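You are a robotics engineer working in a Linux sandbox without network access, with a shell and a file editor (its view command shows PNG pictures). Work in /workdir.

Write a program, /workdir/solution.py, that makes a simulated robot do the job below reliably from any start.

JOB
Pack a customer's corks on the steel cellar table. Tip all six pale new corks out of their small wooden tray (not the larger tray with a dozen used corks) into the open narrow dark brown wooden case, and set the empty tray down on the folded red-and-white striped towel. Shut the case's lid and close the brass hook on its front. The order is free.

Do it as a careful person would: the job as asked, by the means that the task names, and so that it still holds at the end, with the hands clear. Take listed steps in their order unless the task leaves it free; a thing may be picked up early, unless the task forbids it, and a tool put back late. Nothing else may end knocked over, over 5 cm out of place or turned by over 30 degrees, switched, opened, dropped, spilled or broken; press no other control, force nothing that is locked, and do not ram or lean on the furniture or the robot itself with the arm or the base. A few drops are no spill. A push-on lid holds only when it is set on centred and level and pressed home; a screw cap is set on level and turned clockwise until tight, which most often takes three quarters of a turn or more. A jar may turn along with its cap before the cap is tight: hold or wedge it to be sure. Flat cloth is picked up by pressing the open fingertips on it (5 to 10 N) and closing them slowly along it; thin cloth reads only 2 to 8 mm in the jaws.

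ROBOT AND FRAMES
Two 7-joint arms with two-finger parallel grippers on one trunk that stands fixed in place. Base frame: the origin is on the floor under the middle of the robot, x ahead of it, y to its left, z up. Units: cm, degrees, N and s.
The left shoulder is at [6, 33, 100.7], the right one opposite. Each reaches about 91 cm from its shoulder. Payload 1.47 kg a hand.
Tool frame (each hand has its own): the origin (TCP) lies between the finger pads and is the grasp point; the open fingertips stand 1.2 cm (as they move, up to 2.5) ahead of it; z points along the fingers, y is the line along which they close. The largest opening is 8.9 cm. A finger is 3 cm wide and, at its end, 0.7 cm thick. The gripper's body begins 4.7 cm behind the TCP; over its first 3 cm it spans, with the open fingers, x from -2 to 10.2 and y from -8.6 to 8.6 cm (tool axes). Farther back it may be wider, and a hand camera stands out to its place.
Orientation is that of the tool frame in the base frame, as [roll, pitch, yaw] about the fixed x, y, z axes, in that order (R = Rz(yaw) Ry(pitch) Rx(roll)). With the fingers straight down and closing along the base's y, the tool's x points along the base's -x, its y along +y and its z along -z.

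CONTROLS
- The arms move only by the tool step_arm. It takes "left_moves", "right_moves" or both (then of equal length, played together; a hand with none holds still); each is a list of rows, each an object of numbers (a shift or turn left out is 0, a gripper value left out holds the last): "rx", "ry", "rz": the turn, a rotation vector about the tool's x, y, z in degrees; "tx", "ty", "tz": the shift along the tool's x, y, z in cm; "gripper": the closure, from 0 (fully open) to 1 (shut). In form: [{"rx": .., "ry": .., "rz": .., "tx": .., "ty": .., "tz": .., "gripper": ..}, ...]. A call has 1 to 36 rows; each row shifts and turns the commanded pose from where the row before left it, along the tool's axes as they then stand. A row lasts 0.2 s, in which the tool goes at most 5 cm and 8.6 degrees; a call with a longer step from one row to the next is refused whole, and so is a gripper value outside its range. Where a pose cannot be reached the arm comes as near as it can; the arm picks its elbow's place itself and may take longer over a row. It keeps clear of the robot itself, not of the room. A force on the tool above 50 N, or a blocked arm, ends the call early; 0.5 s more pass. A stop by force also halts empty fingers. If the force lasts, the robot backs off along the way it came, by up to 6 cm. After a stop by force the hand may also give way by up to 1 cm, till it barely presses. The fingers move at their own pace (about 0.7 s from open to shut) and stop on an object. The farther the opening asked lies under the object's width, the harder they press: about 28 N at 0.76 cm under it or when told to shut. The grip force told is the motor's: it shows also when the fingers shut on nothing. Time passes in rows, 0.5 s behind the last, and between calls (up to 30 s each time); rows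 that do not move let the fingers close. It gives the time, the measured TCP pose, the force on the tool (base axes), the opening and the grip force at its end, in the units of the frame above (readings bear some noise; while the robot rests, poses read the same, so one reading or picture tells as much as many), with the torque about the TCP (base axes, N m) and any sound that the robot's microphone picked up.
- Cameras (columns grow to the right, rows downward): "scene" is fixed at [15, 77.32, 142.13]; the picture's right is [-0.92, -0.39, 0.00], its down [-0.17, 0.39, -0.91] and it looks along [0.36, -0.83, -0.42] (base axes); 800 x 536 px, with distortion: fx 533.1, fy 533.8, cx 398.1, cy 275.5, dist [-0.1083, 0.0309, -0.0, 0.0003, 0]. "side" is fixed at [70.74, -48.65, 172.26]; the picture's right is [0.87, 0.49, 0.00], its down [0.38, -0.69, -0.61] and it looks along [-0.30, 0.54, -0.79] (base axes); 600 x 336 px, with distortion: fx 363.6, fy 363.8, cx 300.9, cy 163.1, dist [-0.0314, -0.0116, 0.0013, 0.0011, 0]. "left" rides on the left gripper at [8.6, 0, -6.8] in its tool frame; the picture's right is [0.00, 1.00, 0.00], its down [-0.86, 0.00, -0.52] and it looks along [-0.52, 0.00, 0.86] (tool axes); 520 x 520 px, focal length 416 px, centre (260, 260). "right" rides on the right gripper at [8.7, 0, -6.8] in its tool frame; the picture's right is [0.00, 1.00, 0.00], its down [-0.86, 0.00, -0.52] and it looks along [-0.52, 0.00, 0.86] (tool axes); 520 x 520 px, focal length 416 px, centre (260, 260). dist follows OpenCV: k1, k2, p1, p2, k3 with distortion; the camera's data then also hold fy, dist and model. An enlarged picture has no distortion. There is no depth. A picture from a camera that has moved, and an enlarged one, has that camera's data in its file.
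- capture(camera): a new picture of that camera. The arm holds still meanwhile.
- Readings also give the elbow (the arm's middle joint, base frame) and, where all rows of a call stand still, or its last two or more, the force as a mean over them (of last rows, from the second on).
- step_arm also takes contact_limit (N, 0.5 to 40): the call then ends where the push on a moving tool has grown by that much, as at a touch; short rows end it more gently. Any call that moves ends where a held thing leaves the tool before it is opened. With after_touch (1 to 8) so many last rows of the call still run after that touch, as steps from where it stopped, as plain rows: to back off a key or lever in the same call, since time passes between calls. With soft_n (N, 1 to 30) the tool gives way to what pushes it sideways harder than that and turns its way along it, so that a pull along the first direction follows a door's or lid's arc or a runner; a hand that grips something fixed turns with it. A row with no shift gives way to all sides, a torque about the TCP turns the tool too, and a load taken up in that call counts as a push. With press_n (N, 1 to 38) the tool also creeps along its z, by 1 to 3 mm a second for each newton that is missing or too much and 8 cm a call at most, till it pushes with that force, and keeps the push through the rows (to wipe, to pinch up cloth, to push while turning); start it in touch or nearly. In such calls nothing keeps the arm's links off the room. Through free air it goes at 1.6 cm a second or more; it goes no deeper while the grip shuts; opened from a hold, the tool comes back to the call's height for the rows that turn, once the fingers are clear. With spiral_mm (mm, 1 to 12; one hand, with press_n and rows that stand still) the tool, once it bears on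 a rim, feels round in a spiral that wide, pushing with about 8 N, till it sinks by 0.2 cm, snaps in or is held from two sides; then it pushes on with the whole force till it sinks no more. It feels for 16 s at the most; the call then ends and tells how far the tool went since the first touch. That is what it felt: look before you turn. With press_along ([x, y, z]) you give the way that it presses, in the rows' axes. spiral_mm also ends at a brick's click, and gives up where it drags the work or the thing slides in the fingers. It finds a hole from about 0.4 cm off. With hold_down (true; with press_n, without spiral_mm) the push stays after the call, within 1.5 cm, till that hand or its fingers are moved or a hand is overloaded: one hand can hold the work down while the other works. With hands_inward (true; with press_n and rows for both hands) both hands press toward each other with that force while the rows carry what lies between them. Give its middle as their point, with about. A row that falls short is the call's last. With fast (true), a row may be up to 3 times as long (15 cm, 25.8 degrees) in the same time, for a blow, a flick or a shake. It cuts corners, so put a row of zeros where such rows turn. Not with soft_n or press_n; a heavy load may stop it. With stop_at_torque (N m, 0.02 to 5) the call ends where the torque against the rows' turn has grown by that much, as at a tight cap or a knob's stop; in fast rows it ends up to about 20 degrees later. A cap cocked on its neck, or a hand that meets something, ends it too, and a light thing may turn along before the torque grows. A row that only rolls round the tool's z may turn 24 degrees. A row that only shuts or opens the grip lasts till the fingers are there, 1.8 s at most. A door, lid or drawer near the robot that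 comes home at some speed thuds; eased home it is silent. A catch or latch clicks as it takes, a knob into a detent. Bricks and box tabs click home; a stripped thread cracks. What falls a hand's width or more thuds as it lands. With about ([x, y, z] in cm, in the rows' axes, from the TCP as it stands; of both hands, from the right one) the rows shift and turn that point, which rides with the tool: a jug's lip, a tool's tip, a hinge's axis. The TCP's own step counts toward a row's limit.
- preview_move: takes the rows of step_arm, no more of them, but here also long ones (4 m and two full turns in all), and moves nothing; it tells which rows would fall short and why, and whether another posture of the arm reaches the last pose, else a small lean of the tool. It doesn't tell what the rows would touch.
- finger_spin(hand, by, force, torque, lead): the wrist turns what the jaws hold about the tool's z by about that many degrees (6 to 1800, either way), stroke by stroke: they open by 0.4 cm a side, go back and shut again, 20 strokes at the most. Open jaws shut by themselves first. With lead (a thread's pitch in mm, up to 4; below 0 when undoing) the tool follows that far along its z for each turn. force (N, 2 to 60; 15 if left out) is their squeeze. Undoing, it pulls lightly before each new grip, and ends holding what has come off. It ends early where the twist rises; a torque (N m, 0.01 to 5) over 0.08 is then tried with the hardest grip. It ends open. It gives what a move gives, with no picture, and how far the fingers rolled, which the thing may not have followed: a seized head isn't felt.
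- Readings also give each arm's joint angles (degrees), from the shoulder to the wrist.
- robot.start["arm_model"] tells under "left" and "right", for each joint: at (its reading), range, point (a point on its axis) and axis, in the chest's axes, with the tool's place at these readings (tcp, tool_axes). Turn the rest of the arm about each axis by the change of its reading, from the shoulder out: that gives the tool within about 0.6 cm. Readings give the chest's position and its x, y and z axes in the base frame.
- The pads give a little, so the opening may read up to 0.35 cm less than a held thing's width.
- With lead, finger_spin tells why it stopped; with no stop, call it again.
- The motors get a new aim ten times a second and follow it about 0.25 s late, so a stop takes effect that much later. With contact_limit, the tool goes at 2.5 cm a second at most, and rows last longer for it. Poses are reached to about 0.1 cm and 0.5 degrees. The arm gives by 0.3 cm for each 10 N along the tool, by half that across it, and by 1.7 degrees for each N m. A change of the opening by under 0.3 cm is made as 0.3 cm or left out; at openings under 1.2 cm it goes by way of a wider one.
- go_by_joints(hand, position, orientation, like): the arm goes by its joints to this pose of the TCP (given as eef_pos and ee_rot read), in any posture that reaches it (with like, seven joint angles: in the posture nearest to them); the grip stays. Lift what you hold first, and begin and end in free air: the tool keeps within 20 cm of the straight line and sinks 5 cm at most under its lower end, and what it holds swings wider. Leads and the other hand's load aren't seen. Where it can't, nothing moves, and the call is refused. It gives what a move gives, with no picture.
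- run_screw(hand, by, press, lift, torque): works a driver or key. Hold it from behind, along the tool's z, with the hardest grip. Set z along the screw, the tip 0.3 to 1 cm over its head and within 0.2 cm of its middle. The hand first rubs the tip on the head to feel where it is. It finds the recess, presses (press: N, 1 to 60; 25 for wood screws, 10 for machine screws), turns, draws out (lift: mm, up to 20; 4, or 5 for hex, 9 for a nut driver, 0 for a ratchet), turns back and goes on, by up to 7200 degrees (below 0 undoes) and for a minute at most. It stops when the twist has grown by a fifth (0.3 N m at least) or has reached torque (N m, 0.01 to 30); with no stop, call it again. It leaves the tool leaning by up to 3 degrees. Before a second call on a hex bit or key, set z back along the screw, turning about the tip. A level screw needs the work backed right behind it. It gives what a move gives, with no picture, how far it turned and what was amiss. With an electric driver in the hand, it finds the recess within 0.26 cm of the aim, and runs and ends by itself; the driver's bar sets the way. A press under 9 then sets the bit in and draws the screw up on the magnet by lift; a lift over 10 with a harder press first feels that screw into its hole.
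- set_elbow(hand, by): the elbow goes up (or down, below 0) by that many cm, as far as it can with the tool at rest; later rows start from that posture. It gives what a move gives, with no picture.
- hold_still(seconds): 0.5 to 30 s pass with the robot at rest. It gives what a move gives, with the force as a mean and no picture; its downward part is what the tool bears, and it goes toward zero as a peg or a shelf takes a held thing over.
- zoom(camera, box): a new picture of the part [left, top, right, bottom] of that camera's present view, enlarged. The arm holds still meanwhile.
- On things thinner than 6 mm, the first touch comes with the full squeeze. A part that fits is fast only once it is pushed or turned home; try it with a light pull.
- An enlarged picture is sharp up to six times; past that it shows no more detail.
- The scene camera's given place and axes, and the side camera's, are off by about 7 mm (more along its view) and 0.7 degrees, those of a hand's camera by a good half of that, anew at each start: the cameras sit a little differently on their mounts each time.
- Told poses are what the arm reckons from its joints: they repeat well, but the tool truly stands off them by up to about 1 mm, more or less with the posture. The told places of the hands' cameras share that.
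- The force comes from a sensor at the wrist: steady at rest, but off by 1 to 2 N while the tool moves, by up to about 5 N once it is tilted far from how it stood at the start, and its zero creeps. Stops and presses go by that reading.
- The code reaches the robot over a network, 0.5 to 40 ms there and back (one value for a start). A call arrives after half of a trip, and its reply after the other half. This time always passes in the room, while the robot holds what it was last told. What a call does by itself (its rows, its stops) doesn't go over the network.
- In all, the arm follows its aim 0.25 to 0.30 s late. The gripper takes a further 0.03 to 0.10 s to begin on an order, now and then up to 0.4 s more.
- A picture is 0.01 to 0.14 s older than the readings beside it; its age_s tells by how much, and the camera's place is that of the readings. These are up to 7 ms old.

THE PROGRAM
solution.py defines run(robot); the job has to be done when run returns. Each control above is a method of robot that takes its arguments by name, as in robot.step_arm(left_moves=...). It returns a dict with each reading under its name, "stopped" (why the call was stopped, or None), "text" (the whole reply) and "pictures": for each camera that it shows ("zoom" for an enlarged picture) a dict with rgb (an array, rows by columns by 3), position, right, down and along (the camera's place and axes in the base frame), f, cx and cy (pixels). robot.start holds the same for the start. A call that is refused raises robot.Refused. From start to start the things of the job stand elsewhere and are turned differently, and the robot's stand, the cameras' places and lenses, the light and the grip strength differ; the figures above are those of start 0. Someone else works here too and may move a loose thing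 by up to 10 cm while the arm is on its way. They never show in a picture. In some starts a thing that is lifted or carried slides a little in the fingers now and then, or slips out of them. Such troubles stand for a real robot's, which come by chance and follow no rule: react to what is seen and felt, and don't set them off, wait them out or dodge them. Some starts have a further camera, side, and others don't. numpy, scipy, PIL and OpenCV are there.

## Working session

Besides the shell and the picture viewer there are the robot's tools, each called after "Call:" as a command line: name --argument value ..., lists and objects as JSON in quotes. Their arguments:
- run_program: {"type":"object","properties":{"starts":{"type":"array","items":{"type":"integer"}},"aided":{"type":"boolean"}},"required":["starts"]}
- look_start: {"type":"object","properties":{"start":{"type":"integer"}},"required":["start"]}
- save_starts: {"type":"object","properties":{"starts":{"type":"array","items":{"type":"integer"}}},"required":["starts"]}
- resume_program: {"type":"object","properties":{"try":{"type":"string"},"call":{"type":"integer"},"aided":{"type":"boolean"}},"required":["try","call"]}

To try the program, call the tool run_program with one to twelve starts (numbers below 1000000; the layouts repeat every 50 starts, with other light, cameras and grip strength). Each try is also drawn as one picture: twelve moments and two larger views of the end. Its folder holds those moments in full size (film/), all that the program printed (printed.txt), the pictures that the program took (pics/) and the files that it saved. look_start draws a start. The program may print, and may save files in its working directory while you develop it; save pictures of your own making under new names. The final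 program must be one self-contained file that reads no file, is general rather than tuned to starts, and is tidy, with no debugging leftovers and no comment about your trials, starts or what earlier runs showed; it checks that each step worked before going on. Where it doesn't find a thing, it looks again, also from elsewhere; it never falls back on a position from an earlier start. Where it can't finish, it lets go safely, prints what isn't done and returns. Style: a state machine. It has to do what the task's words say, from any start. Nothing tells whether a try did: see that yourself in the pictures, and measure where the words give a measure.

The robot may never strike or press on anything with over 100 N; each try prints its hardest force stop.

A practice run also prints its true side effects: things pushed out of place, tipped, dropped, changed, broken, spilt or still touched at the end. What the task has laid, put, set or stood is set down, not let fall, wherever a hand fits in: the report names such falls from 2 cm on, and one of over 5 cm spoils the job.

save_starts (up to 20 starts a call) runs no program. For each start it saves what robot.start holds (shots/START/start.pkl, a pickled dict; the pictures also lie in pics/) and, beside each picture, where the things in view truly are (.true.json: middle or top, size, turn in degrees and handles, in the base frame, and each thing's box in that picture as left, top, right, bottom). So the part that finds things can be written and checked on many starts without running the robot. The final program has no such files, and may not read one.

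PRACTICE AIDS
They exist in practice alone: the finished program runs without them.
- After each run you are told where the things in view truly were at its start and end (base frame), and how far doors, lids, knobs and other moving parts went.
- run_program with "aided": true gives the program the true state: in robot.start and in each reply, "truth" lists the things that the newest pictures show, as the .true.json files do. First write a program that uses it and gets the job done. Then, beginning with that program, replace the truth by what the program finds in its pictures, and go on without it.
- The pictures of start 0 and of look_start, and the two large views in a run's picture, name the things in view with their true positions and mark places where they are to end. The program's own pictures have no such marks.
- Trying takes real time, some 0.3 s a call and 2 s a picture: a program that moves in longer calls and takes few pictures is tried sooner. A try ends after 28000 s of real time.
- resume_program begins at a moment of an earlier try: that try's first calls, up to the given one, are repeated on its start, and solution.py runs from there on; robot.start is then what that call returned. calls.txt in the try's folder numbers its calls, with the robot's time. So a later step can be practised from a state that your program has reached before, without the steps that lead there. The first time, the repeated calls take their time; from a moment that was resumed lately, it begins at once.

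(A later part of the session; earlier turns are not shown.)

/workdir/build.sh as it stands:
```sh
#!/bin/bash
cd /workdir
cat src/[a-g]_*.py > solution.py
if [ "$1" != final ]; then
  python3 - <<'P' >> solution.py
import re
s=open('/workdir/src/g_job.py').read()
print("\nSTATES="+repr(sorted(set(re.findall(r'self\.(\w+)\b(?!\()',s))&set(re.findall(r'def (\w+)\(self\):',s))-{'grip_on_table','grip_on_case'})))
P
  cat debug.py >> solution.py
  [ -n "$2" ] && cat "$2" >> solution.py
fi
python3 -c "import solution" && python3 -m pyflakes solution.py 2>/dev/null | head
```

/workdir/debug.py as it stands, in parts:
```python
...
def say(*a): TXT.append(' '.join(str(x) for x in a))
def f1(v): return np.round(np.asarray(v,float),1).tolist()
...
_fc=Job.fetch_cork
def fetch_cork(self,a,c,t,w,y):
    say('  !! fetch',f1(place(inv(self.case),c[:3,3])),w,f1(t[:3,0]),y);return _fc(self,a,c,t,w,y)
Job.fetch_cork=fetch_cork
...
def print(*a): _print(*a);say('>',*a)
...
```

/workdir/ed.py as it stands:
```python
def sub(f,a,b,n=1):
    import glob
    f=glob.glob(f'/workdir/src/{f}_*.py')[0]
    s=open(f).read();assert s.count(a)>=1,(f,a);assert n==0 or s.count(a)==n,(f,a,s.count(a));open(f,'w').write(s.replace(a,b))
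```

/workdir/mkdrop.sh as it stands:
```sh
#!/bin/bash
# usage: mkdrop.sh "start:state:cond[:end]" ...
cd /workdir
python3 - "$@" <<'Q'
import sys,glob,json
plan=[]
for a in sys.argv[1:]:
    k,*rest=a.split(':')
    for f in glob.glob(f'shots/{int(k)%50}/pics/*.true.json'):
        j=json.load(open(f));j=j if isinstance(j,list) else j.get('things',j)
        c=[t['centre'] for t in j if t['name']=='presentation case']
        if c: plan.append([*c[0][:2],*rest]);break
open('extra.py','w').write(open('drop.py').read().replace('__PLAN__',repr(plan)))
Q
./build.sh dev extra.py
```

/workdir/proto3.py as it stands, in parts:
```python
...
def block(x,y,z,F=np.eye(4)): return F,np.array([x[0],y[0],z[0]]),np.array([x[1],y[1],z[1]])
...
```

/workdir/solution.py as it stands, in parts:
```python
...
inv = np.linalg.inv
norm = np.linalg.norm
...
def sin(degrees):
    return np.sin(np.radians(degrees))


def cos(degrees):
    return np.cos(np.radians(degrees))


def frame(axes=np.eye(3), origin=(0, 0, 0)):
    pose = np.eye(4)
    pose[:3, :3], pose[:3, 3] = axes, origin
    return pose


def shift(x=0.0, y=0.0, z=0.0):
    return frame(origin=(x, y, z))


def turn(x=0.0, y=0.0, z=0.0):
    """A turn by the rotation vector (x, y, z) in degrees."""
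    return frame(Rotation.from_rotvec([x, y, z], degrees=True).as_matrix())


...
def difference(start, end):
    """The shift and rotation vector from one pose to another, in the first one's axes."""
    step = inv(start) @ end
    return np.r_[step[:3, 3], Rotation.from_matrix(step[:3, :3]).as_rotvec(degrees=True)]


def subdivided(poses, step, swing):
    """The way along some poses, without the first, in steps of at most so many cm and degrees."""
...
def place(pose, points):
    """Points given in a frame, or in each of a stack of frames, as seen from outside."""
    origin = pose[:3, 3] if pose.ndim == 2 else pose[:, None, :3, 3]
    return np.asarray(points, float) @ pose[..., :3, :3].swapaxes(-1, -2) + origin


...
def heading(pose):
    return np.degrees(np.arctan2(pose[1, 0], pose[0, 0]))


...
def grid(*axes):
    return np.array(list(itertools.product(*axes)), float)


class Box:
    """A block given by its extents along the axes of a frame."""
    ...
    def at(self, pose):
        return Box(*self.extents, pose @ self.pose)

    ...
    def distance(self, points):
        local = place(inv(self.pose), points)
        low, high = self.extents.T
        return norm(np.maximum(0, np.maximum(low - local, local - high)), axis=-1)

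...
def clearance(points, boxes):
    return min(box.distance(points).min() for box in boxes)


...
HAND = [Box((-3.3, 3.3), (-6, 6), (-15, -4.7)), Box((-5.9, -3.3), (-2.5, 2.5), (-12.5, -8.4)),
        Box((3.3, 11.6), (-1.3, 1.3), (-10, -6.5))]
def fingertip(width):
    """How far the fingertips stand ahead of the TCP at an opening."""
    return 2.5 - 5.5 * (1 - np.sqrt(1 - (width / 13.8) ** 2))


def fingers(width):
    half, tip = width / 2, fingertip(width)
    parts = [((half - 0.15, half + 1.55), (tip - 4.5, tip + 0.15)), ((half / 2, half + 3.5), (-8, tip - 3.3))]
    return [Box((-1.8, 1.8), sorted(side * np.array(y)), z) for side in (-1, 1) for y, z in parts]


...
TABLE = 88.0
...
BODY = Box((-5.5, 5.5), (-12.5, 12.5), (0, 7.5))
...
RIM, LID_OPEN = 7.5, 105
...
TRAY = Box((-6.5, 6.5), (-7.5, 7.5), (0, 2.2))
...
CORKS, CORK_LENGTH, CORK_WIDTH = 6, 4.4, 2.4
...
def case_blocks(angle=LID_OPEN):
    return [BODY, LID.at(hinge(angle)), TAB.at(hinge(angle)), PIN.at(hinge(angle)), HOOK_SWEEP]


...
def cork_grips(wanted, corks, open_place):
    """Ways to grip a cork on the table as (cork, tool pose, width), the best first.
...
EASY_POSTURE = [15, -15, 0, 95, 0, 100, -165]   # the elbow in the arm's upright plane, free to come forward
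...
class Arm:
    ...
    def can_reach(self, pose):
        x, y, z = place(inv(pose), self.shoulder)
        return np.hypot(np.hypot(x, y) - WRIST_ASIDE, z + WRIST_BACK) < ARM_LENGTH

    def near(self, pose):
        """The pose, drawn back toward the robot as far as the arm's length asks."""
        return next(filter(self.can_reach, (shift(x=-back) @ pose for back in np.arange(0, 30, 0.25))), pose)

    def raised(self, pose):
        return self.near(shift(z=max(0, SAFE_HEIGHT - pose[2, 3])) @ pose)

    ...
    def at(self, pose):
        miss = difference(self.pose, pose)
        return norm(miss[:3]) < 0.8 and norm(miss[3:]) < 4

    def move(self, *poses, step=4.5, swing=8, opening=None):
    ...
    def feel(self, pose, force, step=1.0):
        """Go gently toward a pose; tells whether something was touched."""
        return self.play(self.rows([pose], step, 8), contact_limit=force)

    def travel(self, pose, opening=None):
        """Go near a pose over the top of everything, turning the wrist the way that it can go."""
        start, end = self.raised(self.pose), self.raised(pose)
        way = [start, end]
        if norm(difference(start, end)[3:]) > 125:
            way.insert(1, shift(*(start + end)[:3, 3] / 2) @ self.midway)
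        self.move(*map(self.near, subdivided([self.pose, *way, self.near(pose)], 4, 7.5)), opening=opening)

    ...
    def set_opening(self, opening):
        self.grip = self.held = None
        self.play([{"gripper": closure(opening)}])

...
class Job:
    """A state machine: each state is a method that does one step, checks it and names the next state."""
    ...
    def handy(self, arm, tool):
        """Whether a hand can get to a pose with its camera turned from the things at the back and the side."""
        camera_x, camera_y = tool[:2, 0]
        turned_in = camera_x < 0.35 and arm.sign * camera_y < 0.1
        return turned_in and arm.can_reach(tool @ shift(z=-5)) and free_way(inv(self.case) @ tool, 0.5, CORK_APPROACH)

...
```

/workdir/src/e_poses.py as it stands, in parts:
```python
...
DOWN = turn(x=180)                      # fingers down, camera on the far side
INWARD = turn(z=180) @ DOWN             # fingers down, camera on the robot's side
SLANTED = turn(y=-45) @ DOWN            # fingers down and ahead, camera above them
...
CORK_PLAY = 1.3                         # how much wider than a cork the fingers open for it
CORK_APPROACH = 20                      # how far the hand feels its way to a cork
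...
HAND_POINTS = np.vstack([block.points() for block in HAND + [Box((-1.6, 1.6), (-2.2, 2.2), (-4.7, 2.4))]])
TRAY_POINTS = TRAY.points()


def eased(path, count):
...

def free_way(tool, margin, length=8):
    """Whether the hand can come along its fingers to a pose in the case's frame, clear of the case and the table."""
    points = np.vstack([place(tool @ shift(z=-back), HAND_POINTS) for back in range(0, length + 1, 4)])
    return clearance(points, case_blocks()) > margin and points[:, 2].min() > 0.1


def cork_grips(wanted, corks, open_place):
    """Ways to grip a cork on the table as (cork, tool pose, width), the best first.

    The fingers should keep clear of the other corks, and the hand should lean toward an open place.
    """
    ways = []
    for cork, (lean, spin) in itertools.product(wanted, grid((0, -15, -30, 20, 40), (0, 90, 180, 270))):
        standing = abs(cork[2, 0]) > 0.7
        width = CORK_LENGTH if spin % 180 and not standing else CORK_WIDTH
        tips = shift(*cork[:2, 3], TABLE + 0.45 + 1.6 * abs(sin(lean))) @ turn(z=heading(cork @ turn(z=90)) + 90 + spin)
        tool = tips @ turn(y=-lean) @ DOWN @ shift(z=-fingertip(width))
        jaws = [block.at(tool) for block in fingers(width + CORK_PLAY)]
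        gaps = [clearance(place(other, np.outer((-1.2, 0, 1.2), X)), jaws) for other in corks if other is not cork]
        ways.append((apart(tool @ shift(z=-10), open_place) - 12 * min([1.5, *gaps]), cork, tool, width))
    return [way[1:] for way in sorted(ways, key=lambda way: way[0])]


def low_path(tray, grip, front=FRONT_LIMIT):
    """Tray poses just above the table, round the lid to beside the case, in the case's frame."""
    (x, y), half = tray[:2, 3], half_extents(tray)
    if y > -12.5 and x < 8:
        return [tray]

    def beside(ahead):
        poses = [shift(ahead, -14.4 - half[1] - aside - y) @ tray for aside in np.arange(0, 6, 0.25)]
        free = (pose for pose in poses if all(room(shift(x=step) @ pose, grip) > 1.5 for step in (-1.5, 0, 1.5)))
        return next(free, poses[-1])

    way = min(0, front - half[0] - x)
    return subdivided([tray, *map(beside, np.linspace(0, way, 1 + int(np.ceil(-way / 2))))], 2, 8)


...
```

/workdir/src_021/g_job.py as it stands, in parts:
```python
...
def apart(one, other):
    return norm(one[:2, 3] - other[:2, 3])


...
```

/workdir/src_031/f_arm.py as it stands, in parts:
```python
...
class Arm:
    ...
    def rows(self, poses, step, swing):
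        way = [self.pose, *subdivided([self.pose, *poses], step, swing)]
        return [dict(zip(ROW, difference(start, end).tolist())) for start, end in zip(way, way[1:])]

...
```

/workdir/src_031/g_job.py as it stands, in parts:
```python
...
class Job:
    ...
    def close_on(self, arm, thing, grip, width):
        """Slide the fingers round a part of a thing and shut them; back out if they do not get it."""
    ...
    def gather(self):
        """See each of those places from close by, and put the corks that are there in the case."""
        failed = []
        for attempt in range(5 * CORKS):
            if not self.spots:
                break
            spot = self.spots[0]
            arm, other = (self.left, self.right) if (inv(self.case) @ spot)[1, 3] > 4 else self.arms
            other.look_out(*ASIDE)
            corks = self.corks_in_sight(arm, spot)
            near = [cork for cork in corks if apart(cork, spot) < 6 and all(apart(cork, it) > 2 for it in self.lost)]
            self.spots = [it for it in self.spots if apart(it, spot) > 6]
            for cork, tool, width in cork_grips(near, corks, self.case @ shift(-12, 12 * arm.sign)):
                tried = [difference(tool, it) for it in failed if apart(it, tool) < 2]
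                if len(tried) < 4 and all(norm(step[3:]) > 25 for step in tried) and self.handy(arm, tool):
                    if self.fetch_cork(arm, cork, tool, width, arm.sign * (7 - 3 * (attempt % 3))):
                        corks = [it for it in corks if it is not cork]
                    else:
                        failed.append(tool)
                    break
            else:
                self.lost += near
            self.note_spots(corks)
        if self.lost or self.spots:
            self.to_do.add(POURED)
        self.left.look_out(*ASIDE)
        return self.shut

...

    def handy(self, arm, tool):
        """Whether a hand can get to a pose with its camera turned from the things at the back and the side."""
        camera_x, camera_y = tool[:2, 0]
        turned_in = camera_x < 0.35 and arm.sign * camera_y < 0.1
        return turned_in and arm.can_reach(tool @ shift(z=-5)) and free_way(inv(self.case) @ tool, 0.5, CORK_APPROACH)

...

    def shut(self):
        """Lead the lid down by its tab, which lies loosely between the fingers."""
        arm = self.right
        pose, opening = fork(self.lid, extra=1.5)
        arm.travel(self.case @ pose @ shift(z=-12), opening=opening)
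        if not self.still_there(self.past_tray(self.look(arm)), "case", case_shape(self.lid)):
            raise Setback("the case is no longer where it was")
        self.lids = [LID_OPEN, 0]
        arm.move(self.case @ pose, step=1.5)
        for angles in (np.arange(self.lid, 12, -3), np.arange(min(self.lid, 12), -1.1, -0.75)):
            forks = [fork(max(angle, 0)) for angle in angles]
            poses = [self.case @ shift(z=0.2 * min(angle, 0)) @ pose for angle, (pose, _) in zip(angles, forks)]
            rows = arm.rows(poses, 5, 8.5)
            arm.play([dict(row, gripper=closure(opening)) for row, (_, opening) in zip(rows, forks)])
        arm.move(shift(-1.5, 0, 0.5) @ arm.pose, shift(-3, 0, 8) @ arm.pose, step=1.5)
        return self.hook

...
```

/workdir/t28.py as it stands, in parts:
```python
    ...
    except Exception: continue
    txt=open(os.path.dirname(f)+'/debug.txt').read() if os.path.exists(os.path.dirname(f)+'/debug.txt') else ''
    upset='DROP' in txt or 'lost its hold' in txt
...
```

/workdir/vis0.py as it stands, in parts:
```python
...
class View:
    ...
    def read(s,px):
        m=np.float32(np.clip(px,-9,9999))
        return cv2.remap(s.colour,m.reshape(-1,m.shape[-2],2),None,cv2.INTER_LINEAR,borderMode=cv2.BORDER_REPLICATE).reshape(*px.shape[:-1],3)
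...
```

```bash
cd /workdir; nproc; cat > t40.py <<'E'
import sys,time
from solution import *
import kin
print('ranges',kin.Rr.lo,kin.Rr.hi)
class R: start={};Refused=Exception
j=Job(R())
rng=np.random.default_rng(1)
def samples(n):
    out=[]
    while len(out)<n:
        case=shift(rng.uniform(45,71.5),rng.choice([3,-2,-7]),88)
        kind=rng.choice(['free','free','end','front'])
        if kind=='free': x,y,h=rng.uniform(-18,10.5),rng.uniform(-33,12),rng.uniform(0,180)
        elif kind=='end': x,y,h=rng.uniform(-6,9),-rng.uniform(13.7,16),rng.normal(0,30)
        else: x,y,h=-rng.uniform(6.7,9),rng.uniform(-13,12),rng.normal(90,30)
        c=shift(x,y,1.2)@turn(z=h)
        if BODY.distance(place(c,np.outer((-2.2,0,2.2),X))).min()<1.15: continue
        out.append((kind,case,c))
    return out
S=samples(300)
if __name__=='__main__':
    t=time.process_time();res=[]
    for kind,case,c in S:
        j.case=case;arm=j.left if c[1,3]>4 else j.right
        cork=case@c
        ok=any(j.handy(arm,tool,*([k] if 'cork' in j.handy.__code__.co_varnames[:4] else [])) for k,tool,w in cork_grips([cork],[cork],case@shift(-12,12*arm.sign)))
        res.append(ok)
    res=np.array(res);K=np.array([s[0] for s in S])
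    for k in('free','end','front'): print(k,res[K==k].mean().round(2),(K==k).sum())
    print('cpu',(time.process_time()-t)/len(S))
    print([(int(case[0,3]),*c[:2,3].round().astype(int).tolist(),int(heading(c)%180)) for (k,case,c),r in zip(S,res) if not r][:40])
E
python3 t40.py
```

```text
2
ranges [-175. -116. -175.   -3. -175.  -95. -175.] [175. 118. 175. 181. 175. 178. 175.]
free 0.86 140
end 0.49 87
front 0.1 73
cpu 0.02573910333
[(56, -8, 1, 98), (64, -2, -14, 6), (46, 1, -14, 3), (67, -9, -1, 80), (57, -8, 2, 97), (62, -9, 9, 76), (56, -8, 7, 126), (60, -8, 7, 84), (60, -8, 0, 56), (52, -8, -9, 55), (49, -11, 5, 70), (70, 4, -15, 161), (55, -7, 12, 96), (70, 6, -15, 160), (59, 9, 10, 143), (47, -8, -5, 90), (55, 7, -14, 14), (65, -8, 4, 103), (45, 9, -4, 170), (59, 1, -15, 162), (62, -5, -14, 169), (46, -9, 10, 75), (62, -8, -9, 76), (48, -8, 8, 49), (70, -9, -8, 106), (61, 10, -15, 53), (49, -5, -14, 149), (59, -4, -15, 146), (56, -9, -7, 116), (70, -8, 5, 77), (68, 4, -15, 35), (54, -9, 3, 30), (64, -9, -6, 110), (69, -9, 10, 145), (56, -12, 1, 28), (62, -9, -6, 61), (65, 7, -14, 42), (46, -7, -5, 73), (53, 0, -14, 8), (63, -8, 5, 93)]
```

```bash
cd /workdir; cat > /tmp/e1.py <<'E'
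from ed import sub
sub('e','''def free_way(tool, margin, length=8):
    """Whether the hand can come along its fingers to a pose in the case's frame, clear of the case and the table."""
    points = np.vstack([place(tool @ shift(z=-back), HAND_POINTS) for back in range(0, length + 1, 4)])
    return clearance(points, case_blocks()) > margin and points[:, 2].min() > 0.1
''','''def free_way(tool, margin, length=8, hand=HAND_POINTS, others=()):
    """Whether the hand can come along its fingers to a pose in the case's frame, clear of the case and the table."""
    points = np.vstack([place(tool @ shift(z=-back), hand) for back in range(0, length + 1, 4)])
    return clearance(points, [*case_blocks(), *others]) > margin and points[:, 2].min() > 0.1


def surroundings(cork):
    """Where other things may stand beyond a cork, behind the lid and far to the right, in the case's frame."""
    x, y = cork[:2, 3]
    return [Box((max(12.5, x + 5.5), 70), (-70, 70), (0, 35)), Box((-30, 70), (-70, min(-33, y - 7)), (0, 15))]
''')
s=open('src/e_poses.py').read()
a=s.index('def cork_grips');b=s.index('def low_path')
s=s[:a]+'''def cork_grip(cork, lean, spin, skew, short):
    """A grip by a cork's sides or ends; it may be askew, and the fingertips may stop short of the middle."""
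    length = CORK_WIDTH if abs(cork[2, 0]) > 0.7 else CORK_LENGTH
    width, across = (length, CORK_WIDTH) if spin % 180 else (CORK_WIDTH, length)
    facing = shift(*cork[:2, 3], TABLE) @ turn(z=heading(cork @ turn(z=90)) + 90 + spin + skew)
    tips = facing @ shift(-short * np.sign(lean), 0, 0.45 + 1.6 * abs(sin(lean)))
    tool = tips @ turn(y=-lean) @ DOWN @ shift(z=-fingertip(width))
    return CorkGrip(cork, tool, width, width * cos(skew) + across * abs(sin(skew)) + CORK_PLAY)


def cork_grips(wanted, corks, open_place):
    """Ways to grip a cork on the table, the best first.

    The fingers should keep clear of the other corks, and the hand should lean toward an open place. Flat, askew and
    short grips come last; they are for corks that lie close to something.
    """
    ways = []
    options = grid((0, -15, -30, 20, 40, 50, 58), (0, 90, 180, 270), (0, -15, 15), (0, 0.45))
    for cork, (lean, spin, skew, short) in itertools.product(wanted, options):
        grip = cork_grip(cork, lean, spin, skew, short)
        jaws = [block.at(grip.tool) for block in fingers(grip.opening)]
        gaps = [clearance(place(other, np.outer((-1.2, 0, 1.2), X)), jaws) for other in corks if other is not cork]
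        awkward = 0.6 * max(0, lean - 40) + 0.4 * abs(skew) + 20 * short
        ways.append((apart(grip.tool @ shift(z=-10), open_place) + awkward - 12 * min([1.5, *gaps]), grip))
    return [grip for _, grip in sorted(ways, key=lambda way: way[0])]


'''+s[b:]
open('src/e_poses.py','w').write(s)
sub('e','''TRAY_POINTS = TRAY.points()
''','''TRAY_POINTS = TRAY.points()
CorkGrip = namedtuple("CorkGrip", "cork tool width opening")
''')
sub('g','''            for cork, tool, width in cork_grips(near, corks, self.case @ shift(-12, 12 * arm.sign)):
                tried = [difference(tool, it) for it in failed if apart(it, tool) < 2]
                if len(tried) < 4 and all(norm(step[3:]) > 25 for step in tried) and self.handy(arm, tool):
                    if self.fetch_cork(arm, cork, tool, width, arm.sign * (7 - 3 * (attempt % 3))):
                        corks = [it for it in corks if it is not cork]
                    else:
                        failed.append(tool)
                    break
''','''            for grip in cork_grips(near, corks, self.case @ shift(-12, 12 * arm.sign)):
                tried = [difference(grip.tool, it.tool) for it in failed if apart(it.cork, grip.cork) < 1]
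                if len(tried) < 4 and all(norm(step[3:]) > 12 for step in tried) and self.handy(arm, grip):
                    if self.fetch_cork(arm, grip, arm.sign * (7 - 3 * (attempt % 3))):
                        corks = [it for it in corks if it is not grip.cork]
                    else:
                        failed.append(grip)
                    break
''')
s=open('src/g_job.py').read()
a=s.index('    def handy');b=s.index('    def shut(self)')
s=s[:a]+'''    def handy(self, arm, grip):
        """Whether a hand has the reach and the room for a grip on a cork, with its camera not turned outward."""
        if arm.sign * grip.tool[1, 0] > 0.3 or not arm.can_reach(grip.tool @ shift(z=-5)):
            return False
        cork, tool, tray = (inv(self.case) @ pose for pose in (grip.cork, grip.tool, self.tray))
        hand = np.vstack([block.points() for block in HAND + fingers(grip.opening)])
        return free_way(tool, 0.3, CORK_APPROACH, hand, [TRAY.at(tray), *surroundings(cork)])

    def fetch_cork(self, arm, grip, along):
        """Put a cork in the case, at a place along it; tells whether the fingers got it."""
        above = arm.near(grip.tool @ shift(z=-CORK_APPROACH))
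        arm.travel(above, opening=grip.opening)
        got = self.close_on(arm, grip.cork, inv(grip.cork) @ grip.tool, grip.width)
        arm.move(above, step=3)
        if got:
            inside = self.case @ shift(-0.5, along, RIM + 0.5) @ SLANTED
            arm.travel(inside @ shift(z=-12))
            arm.feel(inside, force=3)
            arm.set_opening(grip.width + CORK_PLAY)
            arm.move(inside @ shift(z=-12))
        return got

'''+s[b:]
open('src/g_job.py','w').write(s)
s=open('debug.py').read()
s=s.replace('''def fetch_cork(self,a,c,t,w,y):
    say('  !! fetch',f1(place(inv(self.case),c[:3,3])),w,f1(t[:3,0]),y);return _fc(self,a,c,t,w,y)''','''def fetch_cork(self,a,g,y):
    say('  !! fetch',f1(place(inv(self.case),g.cork[:3,3])),round(heading(g.cork)),g.width,round(g.opening,1),'z',f1(g.tool[:3,2]),'cam',f1(g.tool[:3,0]));r=_fc(self,a,g,y);say('  !! got',r);return r''')
open('debug.py','w').write(s)
E
PYTHONPATH=. python3 /tmp/e1.py; cp solution.py /tmp/solution_032.py; cat src/[a-g]_*.py > cand.py
python3 - <<'E'
s=open('/workdir/t40.py').read()
s=s.replace('from solution import','from cand import')
a=s.index('        ok=any');b=s.index('        res.append')
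s=s[:a]+'''        j.tray=case@shift(-2,24,1.7)
        g=next((g for g in cork_grips([cork],[cork],case@shift(-12,12*arm.sign)) if j.handy(arm,g)),None);ok=g is not None
        if ok: G.append((kind,case,c,arm,g))
'''+s[b:]
s=s.replace('res=[]','res=[];G=[]')
s+='''
    bad=0
    for kind,case,c,arm,g in G:
        K_=kin.L if arm is j.left else kin.Rr
        q=np.array(EASY_POSTURE,float)
        start=arm.near(shift(g.cork[0,3]-5,g.cork[1,3]+4*arm.sign,112)@turn(x=-10*arm.sign)@INWARD)
        above=arm.near(g.tool@shift(z=-20));way=[start,arm.raised(above)]
        if norm(difference(*way)[3:])>125: way.insert(1,shift(*(way[0]+way[1])[:3,3]/2)@arm.midway)
        worst=0
        for P in [start]+[arm.near(p) for p in subdivided([*way,above],6,12)]+subdivided([above,g.tool],5,10):
            q,e=K_.ik(P[:3,3],P[:3,:3],q,25)
        if e>.5: bad+=1;print('IK',int(case[0,3]),c[:2,3].round(),g.tool[:3,2].round(1),g.tool[:3,0].round(1),q.round(),round(e,1))
    print('bad',bad,len(G))
'''
open('/workdir/t40.py','w').write(s)
E
python3 t40.py | cut -c1-900 | tail -30
```

```text
ranges [-175. -116. -175.   -3. -175.  -95. -175.] [175. 118. 175. 181. 175. 178. 175.]
free 0.89 140
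end 0.54 87
front 0.49 73
cpu 0.3954101872133333
[(56, -8, 1, 98), (64, -2, -14, 6), (48, 6, -15, 19), (46, 1, -14, 3), (67, -9, -1, 80), (45, 5, -16, 5), (50, 6, -16, 7), (57, -8, 2, 97), (62, -9, 9, 76), (56, -8, 7, 126), (60, -8, 0, 56), (52, -8, -9, 55), (70, 4, -15, 161), (45, 10, -20, 134), (70, 6, -15, 160), (59, 9, 10, 143), (55, 7, -14, 14), (65, -8, 4, 103), (45, 9, -4, 170), (61, 10, -15, 53), (55, 9, -21, 128), (52, 6, -16, 4), (68, 4, -15, 35), (54, -9, 3, 30), (48, 6, -16, 12), (62, -9, -6, 61), (65, 7, -14, 42), (46, -7, -5, 73), (53, 0, -14, 8), (63, -8, 5, 93), (66, 8, 11, 128), (54, 9, 3, 83), (57, 7, -15, 41), (47, -1, -14, 2), (65, 7, -15, 18), (60, 4, -14, 0), (55, -8, 1, 102), (71, 8, -15, 164), (50, 7, -18, 83), (57, -8, 1, 54)]
IK 48 [-8.  8.] [ 0.8 -0.4 -0.5] [ 0.5 -0.2  0.8] [  16. -114.  -33.  179.  -42.   37.   16.] 34.8
bad 1 207
```

```bash
cd /workdir; python3 - <<'E'
from ed import sub
sub('e','(0, -15, 15), (0, 0.45))','(0, -9, 9, -18, 18), (0, 0.45))')
sub('g','free_way(tool, 0.3, CORK_APPROACH','free_way(tool, 0.1, CORK_APPROACH')
E
cat src/[a-g]_*.py > cand.py; python3 t40.py | cut -c1-900 | tail -30
```

```text
ranges [-175. -116. -175.   -3. -175.  -95. -175.] [175. 118. 175. 181. 175. 178. 175.]
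free 0.91 140
end 0.62 87
front 0.64 73
cpu 0.5288552478466666
[(56, -8, 1, 98), (48, 6, -15, 19), (46, 1, -14, 3), (50, 6, -16, 7), (57, -8, 2, 97), (56, -8, 7, 126), (60, -8, 0, 56), (52, -8, -9, 55), (70, 6, -15, 160), (59, 9, 10, 143), (55, 7, -14, 14), (65, -8, 4, 103), (45, 9, -4, 170), (52, 6, -16, 4), (68, 4, -15, 35), (54, -9, 3, 30), (48, 6, -16, 12), (62, -9, -6, 61), (65, 7, -14, 42), (46, -7, -5, 73), (63, -8, 5, 93), (66, 8, 11, 128), (54, 9, 3, 83), (57, 7, -15, 41), (47, -1, -14, 2), (65, 7, -15, 18), (55, -8, 1, 102), (71, 8, -15, 164), (50, 7, -18, 83), (57, -8, 1, 54), (68, -9, 4, 48), (50, -8, -2, 65), (70, 2, -15, 28), (61, 9, -15, 168), (68, -9, 1, 29), (53, -8, 9, 103), (59, -8, 2, 86), (68, 5, -15, 132), (54, 9, -2, 127), (63, -8, 1, 71)]
IK 50 [-8.  9.] [ 0.8 -0.3 -0.5] [ 0.5 -0.2  0.8] [-173. -113.  -98.  179.   10.  176.  -59.] 30.1
bad 1 228
```

```bash
cd /workdir; cat > t41.py <<'E'
from cand import *
class R: start={};Refused=Exception
j=Job(R())
for X0,x,y,h in[(48,6,-15,19),(46,1,-13.9,3),(52,6,-16,4),(65.8,6.6,-13.7,166),(68,4,-15,35),(65,7,-15,18),(70,2,-15,28)]:
    case=shift(X0,-2,88);j.case=case;j.tray=case@shift(-2,24,1.7);arm=j.right;cork=case@shift(x,y,1.2)@turn(z=h);rows=[]
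    for g in cork_grips([cork],[cork],case@shift(-12,-12)):
        if arm.sign*g.tool[1,0]>.3 or not arm.can_reach(g.tool@shift(z=-5)): continue
        T=inv(case)@g.tool;parts=HAND+fingers(g.opening);obs=[*case_blocks(),*surroundings(inv(case)@cork)]
        D=np.array([[o.distance(np.vstack([place(T@shift(z=-b),p.points()) for b in range(0,21,4)])).min() for o in obs] for p in parts])
        pen=np.array([[ (o.distance(np.vstack([place(T@shift(z=-b),p.points()) for b in range(0,21,4)]))<.1).sum() for o in obs] for p in parts])
        rows.append((pen.sum(),g,[(int(a),int(b),int(pen[a,b])) for a,b in np.argwhere(pen>0)]))
    print(X0,x,y,h)
    for n,g,w in sorted(rows,key=lambda r:r[0])[:3]: print('  ',n,g.width,g.tool[:3,2].round(2),g.tool[:3,0].round(2),w)
E
python3 t41.py
```

```text
48 6 -15 19
   20 2.4 [ 0.61  0.46 -0.64] [0.51 0.39 0.77] [(3, 0, 11), (4, 0, 9)]
   27 2.4 [ 0.51  0.39 -0.77] [0.61 0.46 0.64] [(3, 0, 13), (4, 0, 14)]
   30 2.4 [ 0.61  0.46 -0.64] [0.51 0.39 0.77] [(3, 0, 16), (4, 0, 14)]
46 1 -13.9 3
   3 4.4 [-0.02  0.34 -0.94] [-0.05  0.94  0.34] [(5, 0, 3)]
   4 4.4 [ 0.04  0.34 -0.94] [0.1  0.93 0.34] [(3, 0, 4)]
   9 4.4 [-0.02  0.34 -0.94] [-0.05  0.94  0.34] [(3, 0, 3), (5, 0, 6)]
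52 6 -16 4
   24 4.4 [ 0.03  0.34 -0.94] [0.08 0.94 0.34] [(2, 1, 19), (6, 5, 5)]
   25 2.4 [ 0.79  0.32 -0.53] [0.49 0.2  0.85] [(0, 0, 2), (3, 0, 5), (4, 0, 18)]
   31 2.4 [ 0.71  0.29 -0.64] [0.6  0.24 0.77] [(0, 0, 2), (3, 0, 6), (4, 0, 23)]
65.8 6.6 -13.7 166
   16 4.4 [ 0.16  0.62 -0.77] [0.19 0.74 0.64] [(1, 6, 4), (2, 1, 5), (3, 0, 6), (6, 5, 1)]
   20 4.4 [ 0.25  0.59 -0.77] [0.3  0.71 0.64] [(2, 1, 6), (3, 0, 13), (4, 0, 1)]
   22 4.4 [ 0.16  0.62 -0.77] [0.19 0.74 0.64] [(2, 1, 9), (3, 0, 11), (6, 5, 2)]
68 4 -15 35
   5 2.4 [ 0.39  0.51 -0.77] [0.46 0.61 0.64] [(3, 0, 4), (4, 0, 1)]
   9 2.4 [ 0.39  0.51 -0.77] [0.46 0.61 0.64] [(3, 0, 8), (4, 0, 1)]
   10 2.4 [ 0.46  0.45 -0.77] [0.55 0.53 0.64] [(3, 0, 6), (4, 0, 4)]
65 7 -15 18
   23 2.4 [ 0.62  0.45 -0.64] [0.52 0.38 0.77] [(3, 0, 11), (4, 0, 12)]
   32 2.4 [ 0.62  0.45 -0.64] [0.52 0.38 0.77] [(3, 0, 16), (4, 0, 16)]
   33 2.4 [ 0.52  0.38 -0.77] [0.62 0.45 0.64] [(2, 1, 1), (3, 0, 12), (4, 0, 20)]
70 2 -15 28
   0 4.4 [-0.06  0.34 -0.94] [-0.16  0.93  0.34] []
   0 4.4 [-0.06  0.34 -0.94] [-0.16  0.93  0.34] []
   11 2.4 [ 0.45  0.46 -0.77] [0.53 0.55 0.64] [(3, 0, 7), (4, 0, 4)]
```

```bash
cd /workdir; for f in $(grep -l "DROP\|lost its hold" runs/*/debug.txt); do echo "$f $(grep -h 'DROP' $f | cut -c9-50) | $(grep -c 'lost its hold' $f) | fetches $(grep -c '!! fetch' $f) | $(grep -h 'Not done' $f | head -1 | cut -c1-30)"; done | sed 's/runs\///; s/\/debug.txt//' | tail -60; grep -l "lost its hold" runs/03[0-2]*/printed.txt runs/029*/printed.txt | while read f; do echo $f $(tr '\n' '|' < $f | cut -c1-150); done
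```

```text
016_start10 right [-2.5, -20.8, 7.5, 0.0] | 0 | fetches 0 | > Not done: tip the corks into
016_start11 right [-2.6, -20.8, 10.5, 0.0] | 0 | fetches 0 | > Not done: tip the corks into
016_start12 right [-3.0, -13.6, 10.5, 0.0] | 0 | fetches 0 | > Not done: tip the corks into
016_start14 left [-8.3, 0.0, 10.0, 15.0] | 0 | fetches 0 | > Not done: tip the corks into
016_start20 left [-7.6, 0.1, 12.9, 45.0] | 0 | fetches 0 | > Not done: tip the corks into
016_start22 left [-3.9, 1.6, 15.1, 85.0] | 0 | fetches 0 | > Not done: tip the corks into
016_start27 left [-3.1, 15.6, 10.9, 0.1] | 0 | fetches 0 | > Not done: set the tray down 
017_start10 right [-2.7, -20.8, 7.2, 0.0] | 0 | fetches 0 | 
017_start11 right [-2.7, -20.8, 10.5, 0.0] | 0 | fetches 0 | 
017_start12 right [-3.1, -13.6, 10.5, 0.0] | 0 | fetches 22 | 
017_start25 right [-4.8, -8.6, 10.5, 0.0] | 0 | fetches 0 | > Not done: tip the corks into
017_start27 left [-3.0, 15.6, 11.0, 0.0] | 0 | fetches 0 | 
018_start12 right [-3.0, -13.6, 10.5, 0.0] | 2 | fetches 81 | > Not done: tip the corks into
019_start12 right [-3.0, -13.6, 10.5, 0.0] | 2 | fetches 9 | > Not done: tip the corks into
020_start12 right [-3.1, -13.6, 10.5, 0.0] | 2 | fetches 8 | 
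020_start59  | 2 | fetches 1 | 
021_start114 right [-4.1, -20.6, 10.5, 0.0] | 2 | fetches 2 | 
021_start12 right [-3.1, -13.6, 10.5, 0.0] | 4 | fetches 18 | > Not done: tip the corks into
021_start120 right [-2.7, -20.8, 9.6, 0.0] | 2 | fetches 8 | > Not done: tip the corks into
021_start125 right [-2.7, -17.3, 10.5, 0.0] | 2 | fetches 18 | > Not done: tip the corks into
021_start60 right [-2.7, -20.8, 10.5, 0.0] | 8 | fetches 0 | > Not done: tip the corks into
022_start12 right [-2.5, -20.8, 9.6, 0.0] | 2 | fetches 0 | 
022_start120 right [-2.7, -20.8, 10.5, 0.0] | 2 | fetches 0 | 
022_start125 right [-2.6, -20.8, 9.6, 0.0] | 2 | fetches 0 | 
022_start53 right [-3.3, -21.8, 2.6, 0.0] | 2 | fetches 0 | 
022_start56 right [-2.0, -22.2, 7.4, 0.0] | 2 | fetches 0 | 
022_start60 right [-2.7, -20.8, 10.5, 0.0] | 2 | fetches 5 | > Not done: tip the corks into
025_start71  | 4 | fetches 0 | 
028_start105  | 2 | fetches 0 | 
runs/030_start40/printed.txt carry: the right hand lost its hold|Only 5 corks can be told apart in the case; the table is searched for others.|Done: tip the corks into the case|Do
runs/030_start41/printed.txt carry: the right hand lost its hold|Done: tip the corks into the case|Done: set the tray down on the towel|Done: shut the lid|Done: close the hook|
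runs/030_start47/printed.txt carry: the right hand lost its hold|Only 5 corks can be told apart in the case; the table is searched for others.|Done: tip the corks into the case|Do
runs/032_start17244/printed.txt carry: the right hand lost its hold|Only 5 corks can be told apart in the case; the table is searched for others.|Done: tip the corks into the case|Do
runs/032_start81079/printed.txt carry: the right hand lost its hold|Only 4 corks can be told apart in the case; the table is searched for others.|Not done: tip the corks into the cas
runs/029_start30/printed.txt carry: the right hand lost its hold|Done: tip the corks into the case|Done: set the tray down on the towel|Done: shut the lid|Done: close the hook|
runs/029_start32/printed.txt carry: the right hand lost its hold|carry: the right hand lost its hold|Only 5 corks can be told apart in the case; the table is searched for others.|
```

```bash
cd /workdir; ./mkdrop.sh "0:carry:z>9.3" "3:carry:z>10.3" "4:carry:z>7" "5:carry:y>-18 and z>10" "7:carry:z>9.3" "8:carry:y>-15 and z>10" "10:carry:z>10.3" "12:carry:y>-17 and z>10"; cat >> solution.py <<'E'

_gather=Job.shut
def shut(self):
    if 'told' not in CUR:
        CUR['told']=1;say('   LOST',[f1(place(inv(self.case),c[:3,3]))+[round(heading(inv(self.case)@c))] for c in self.lost],'SPOTS',len(self.spots))
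    return _gather(self)
Job.shut=shut
E
python3 -c "import solution"
```

```text
(no output)
```

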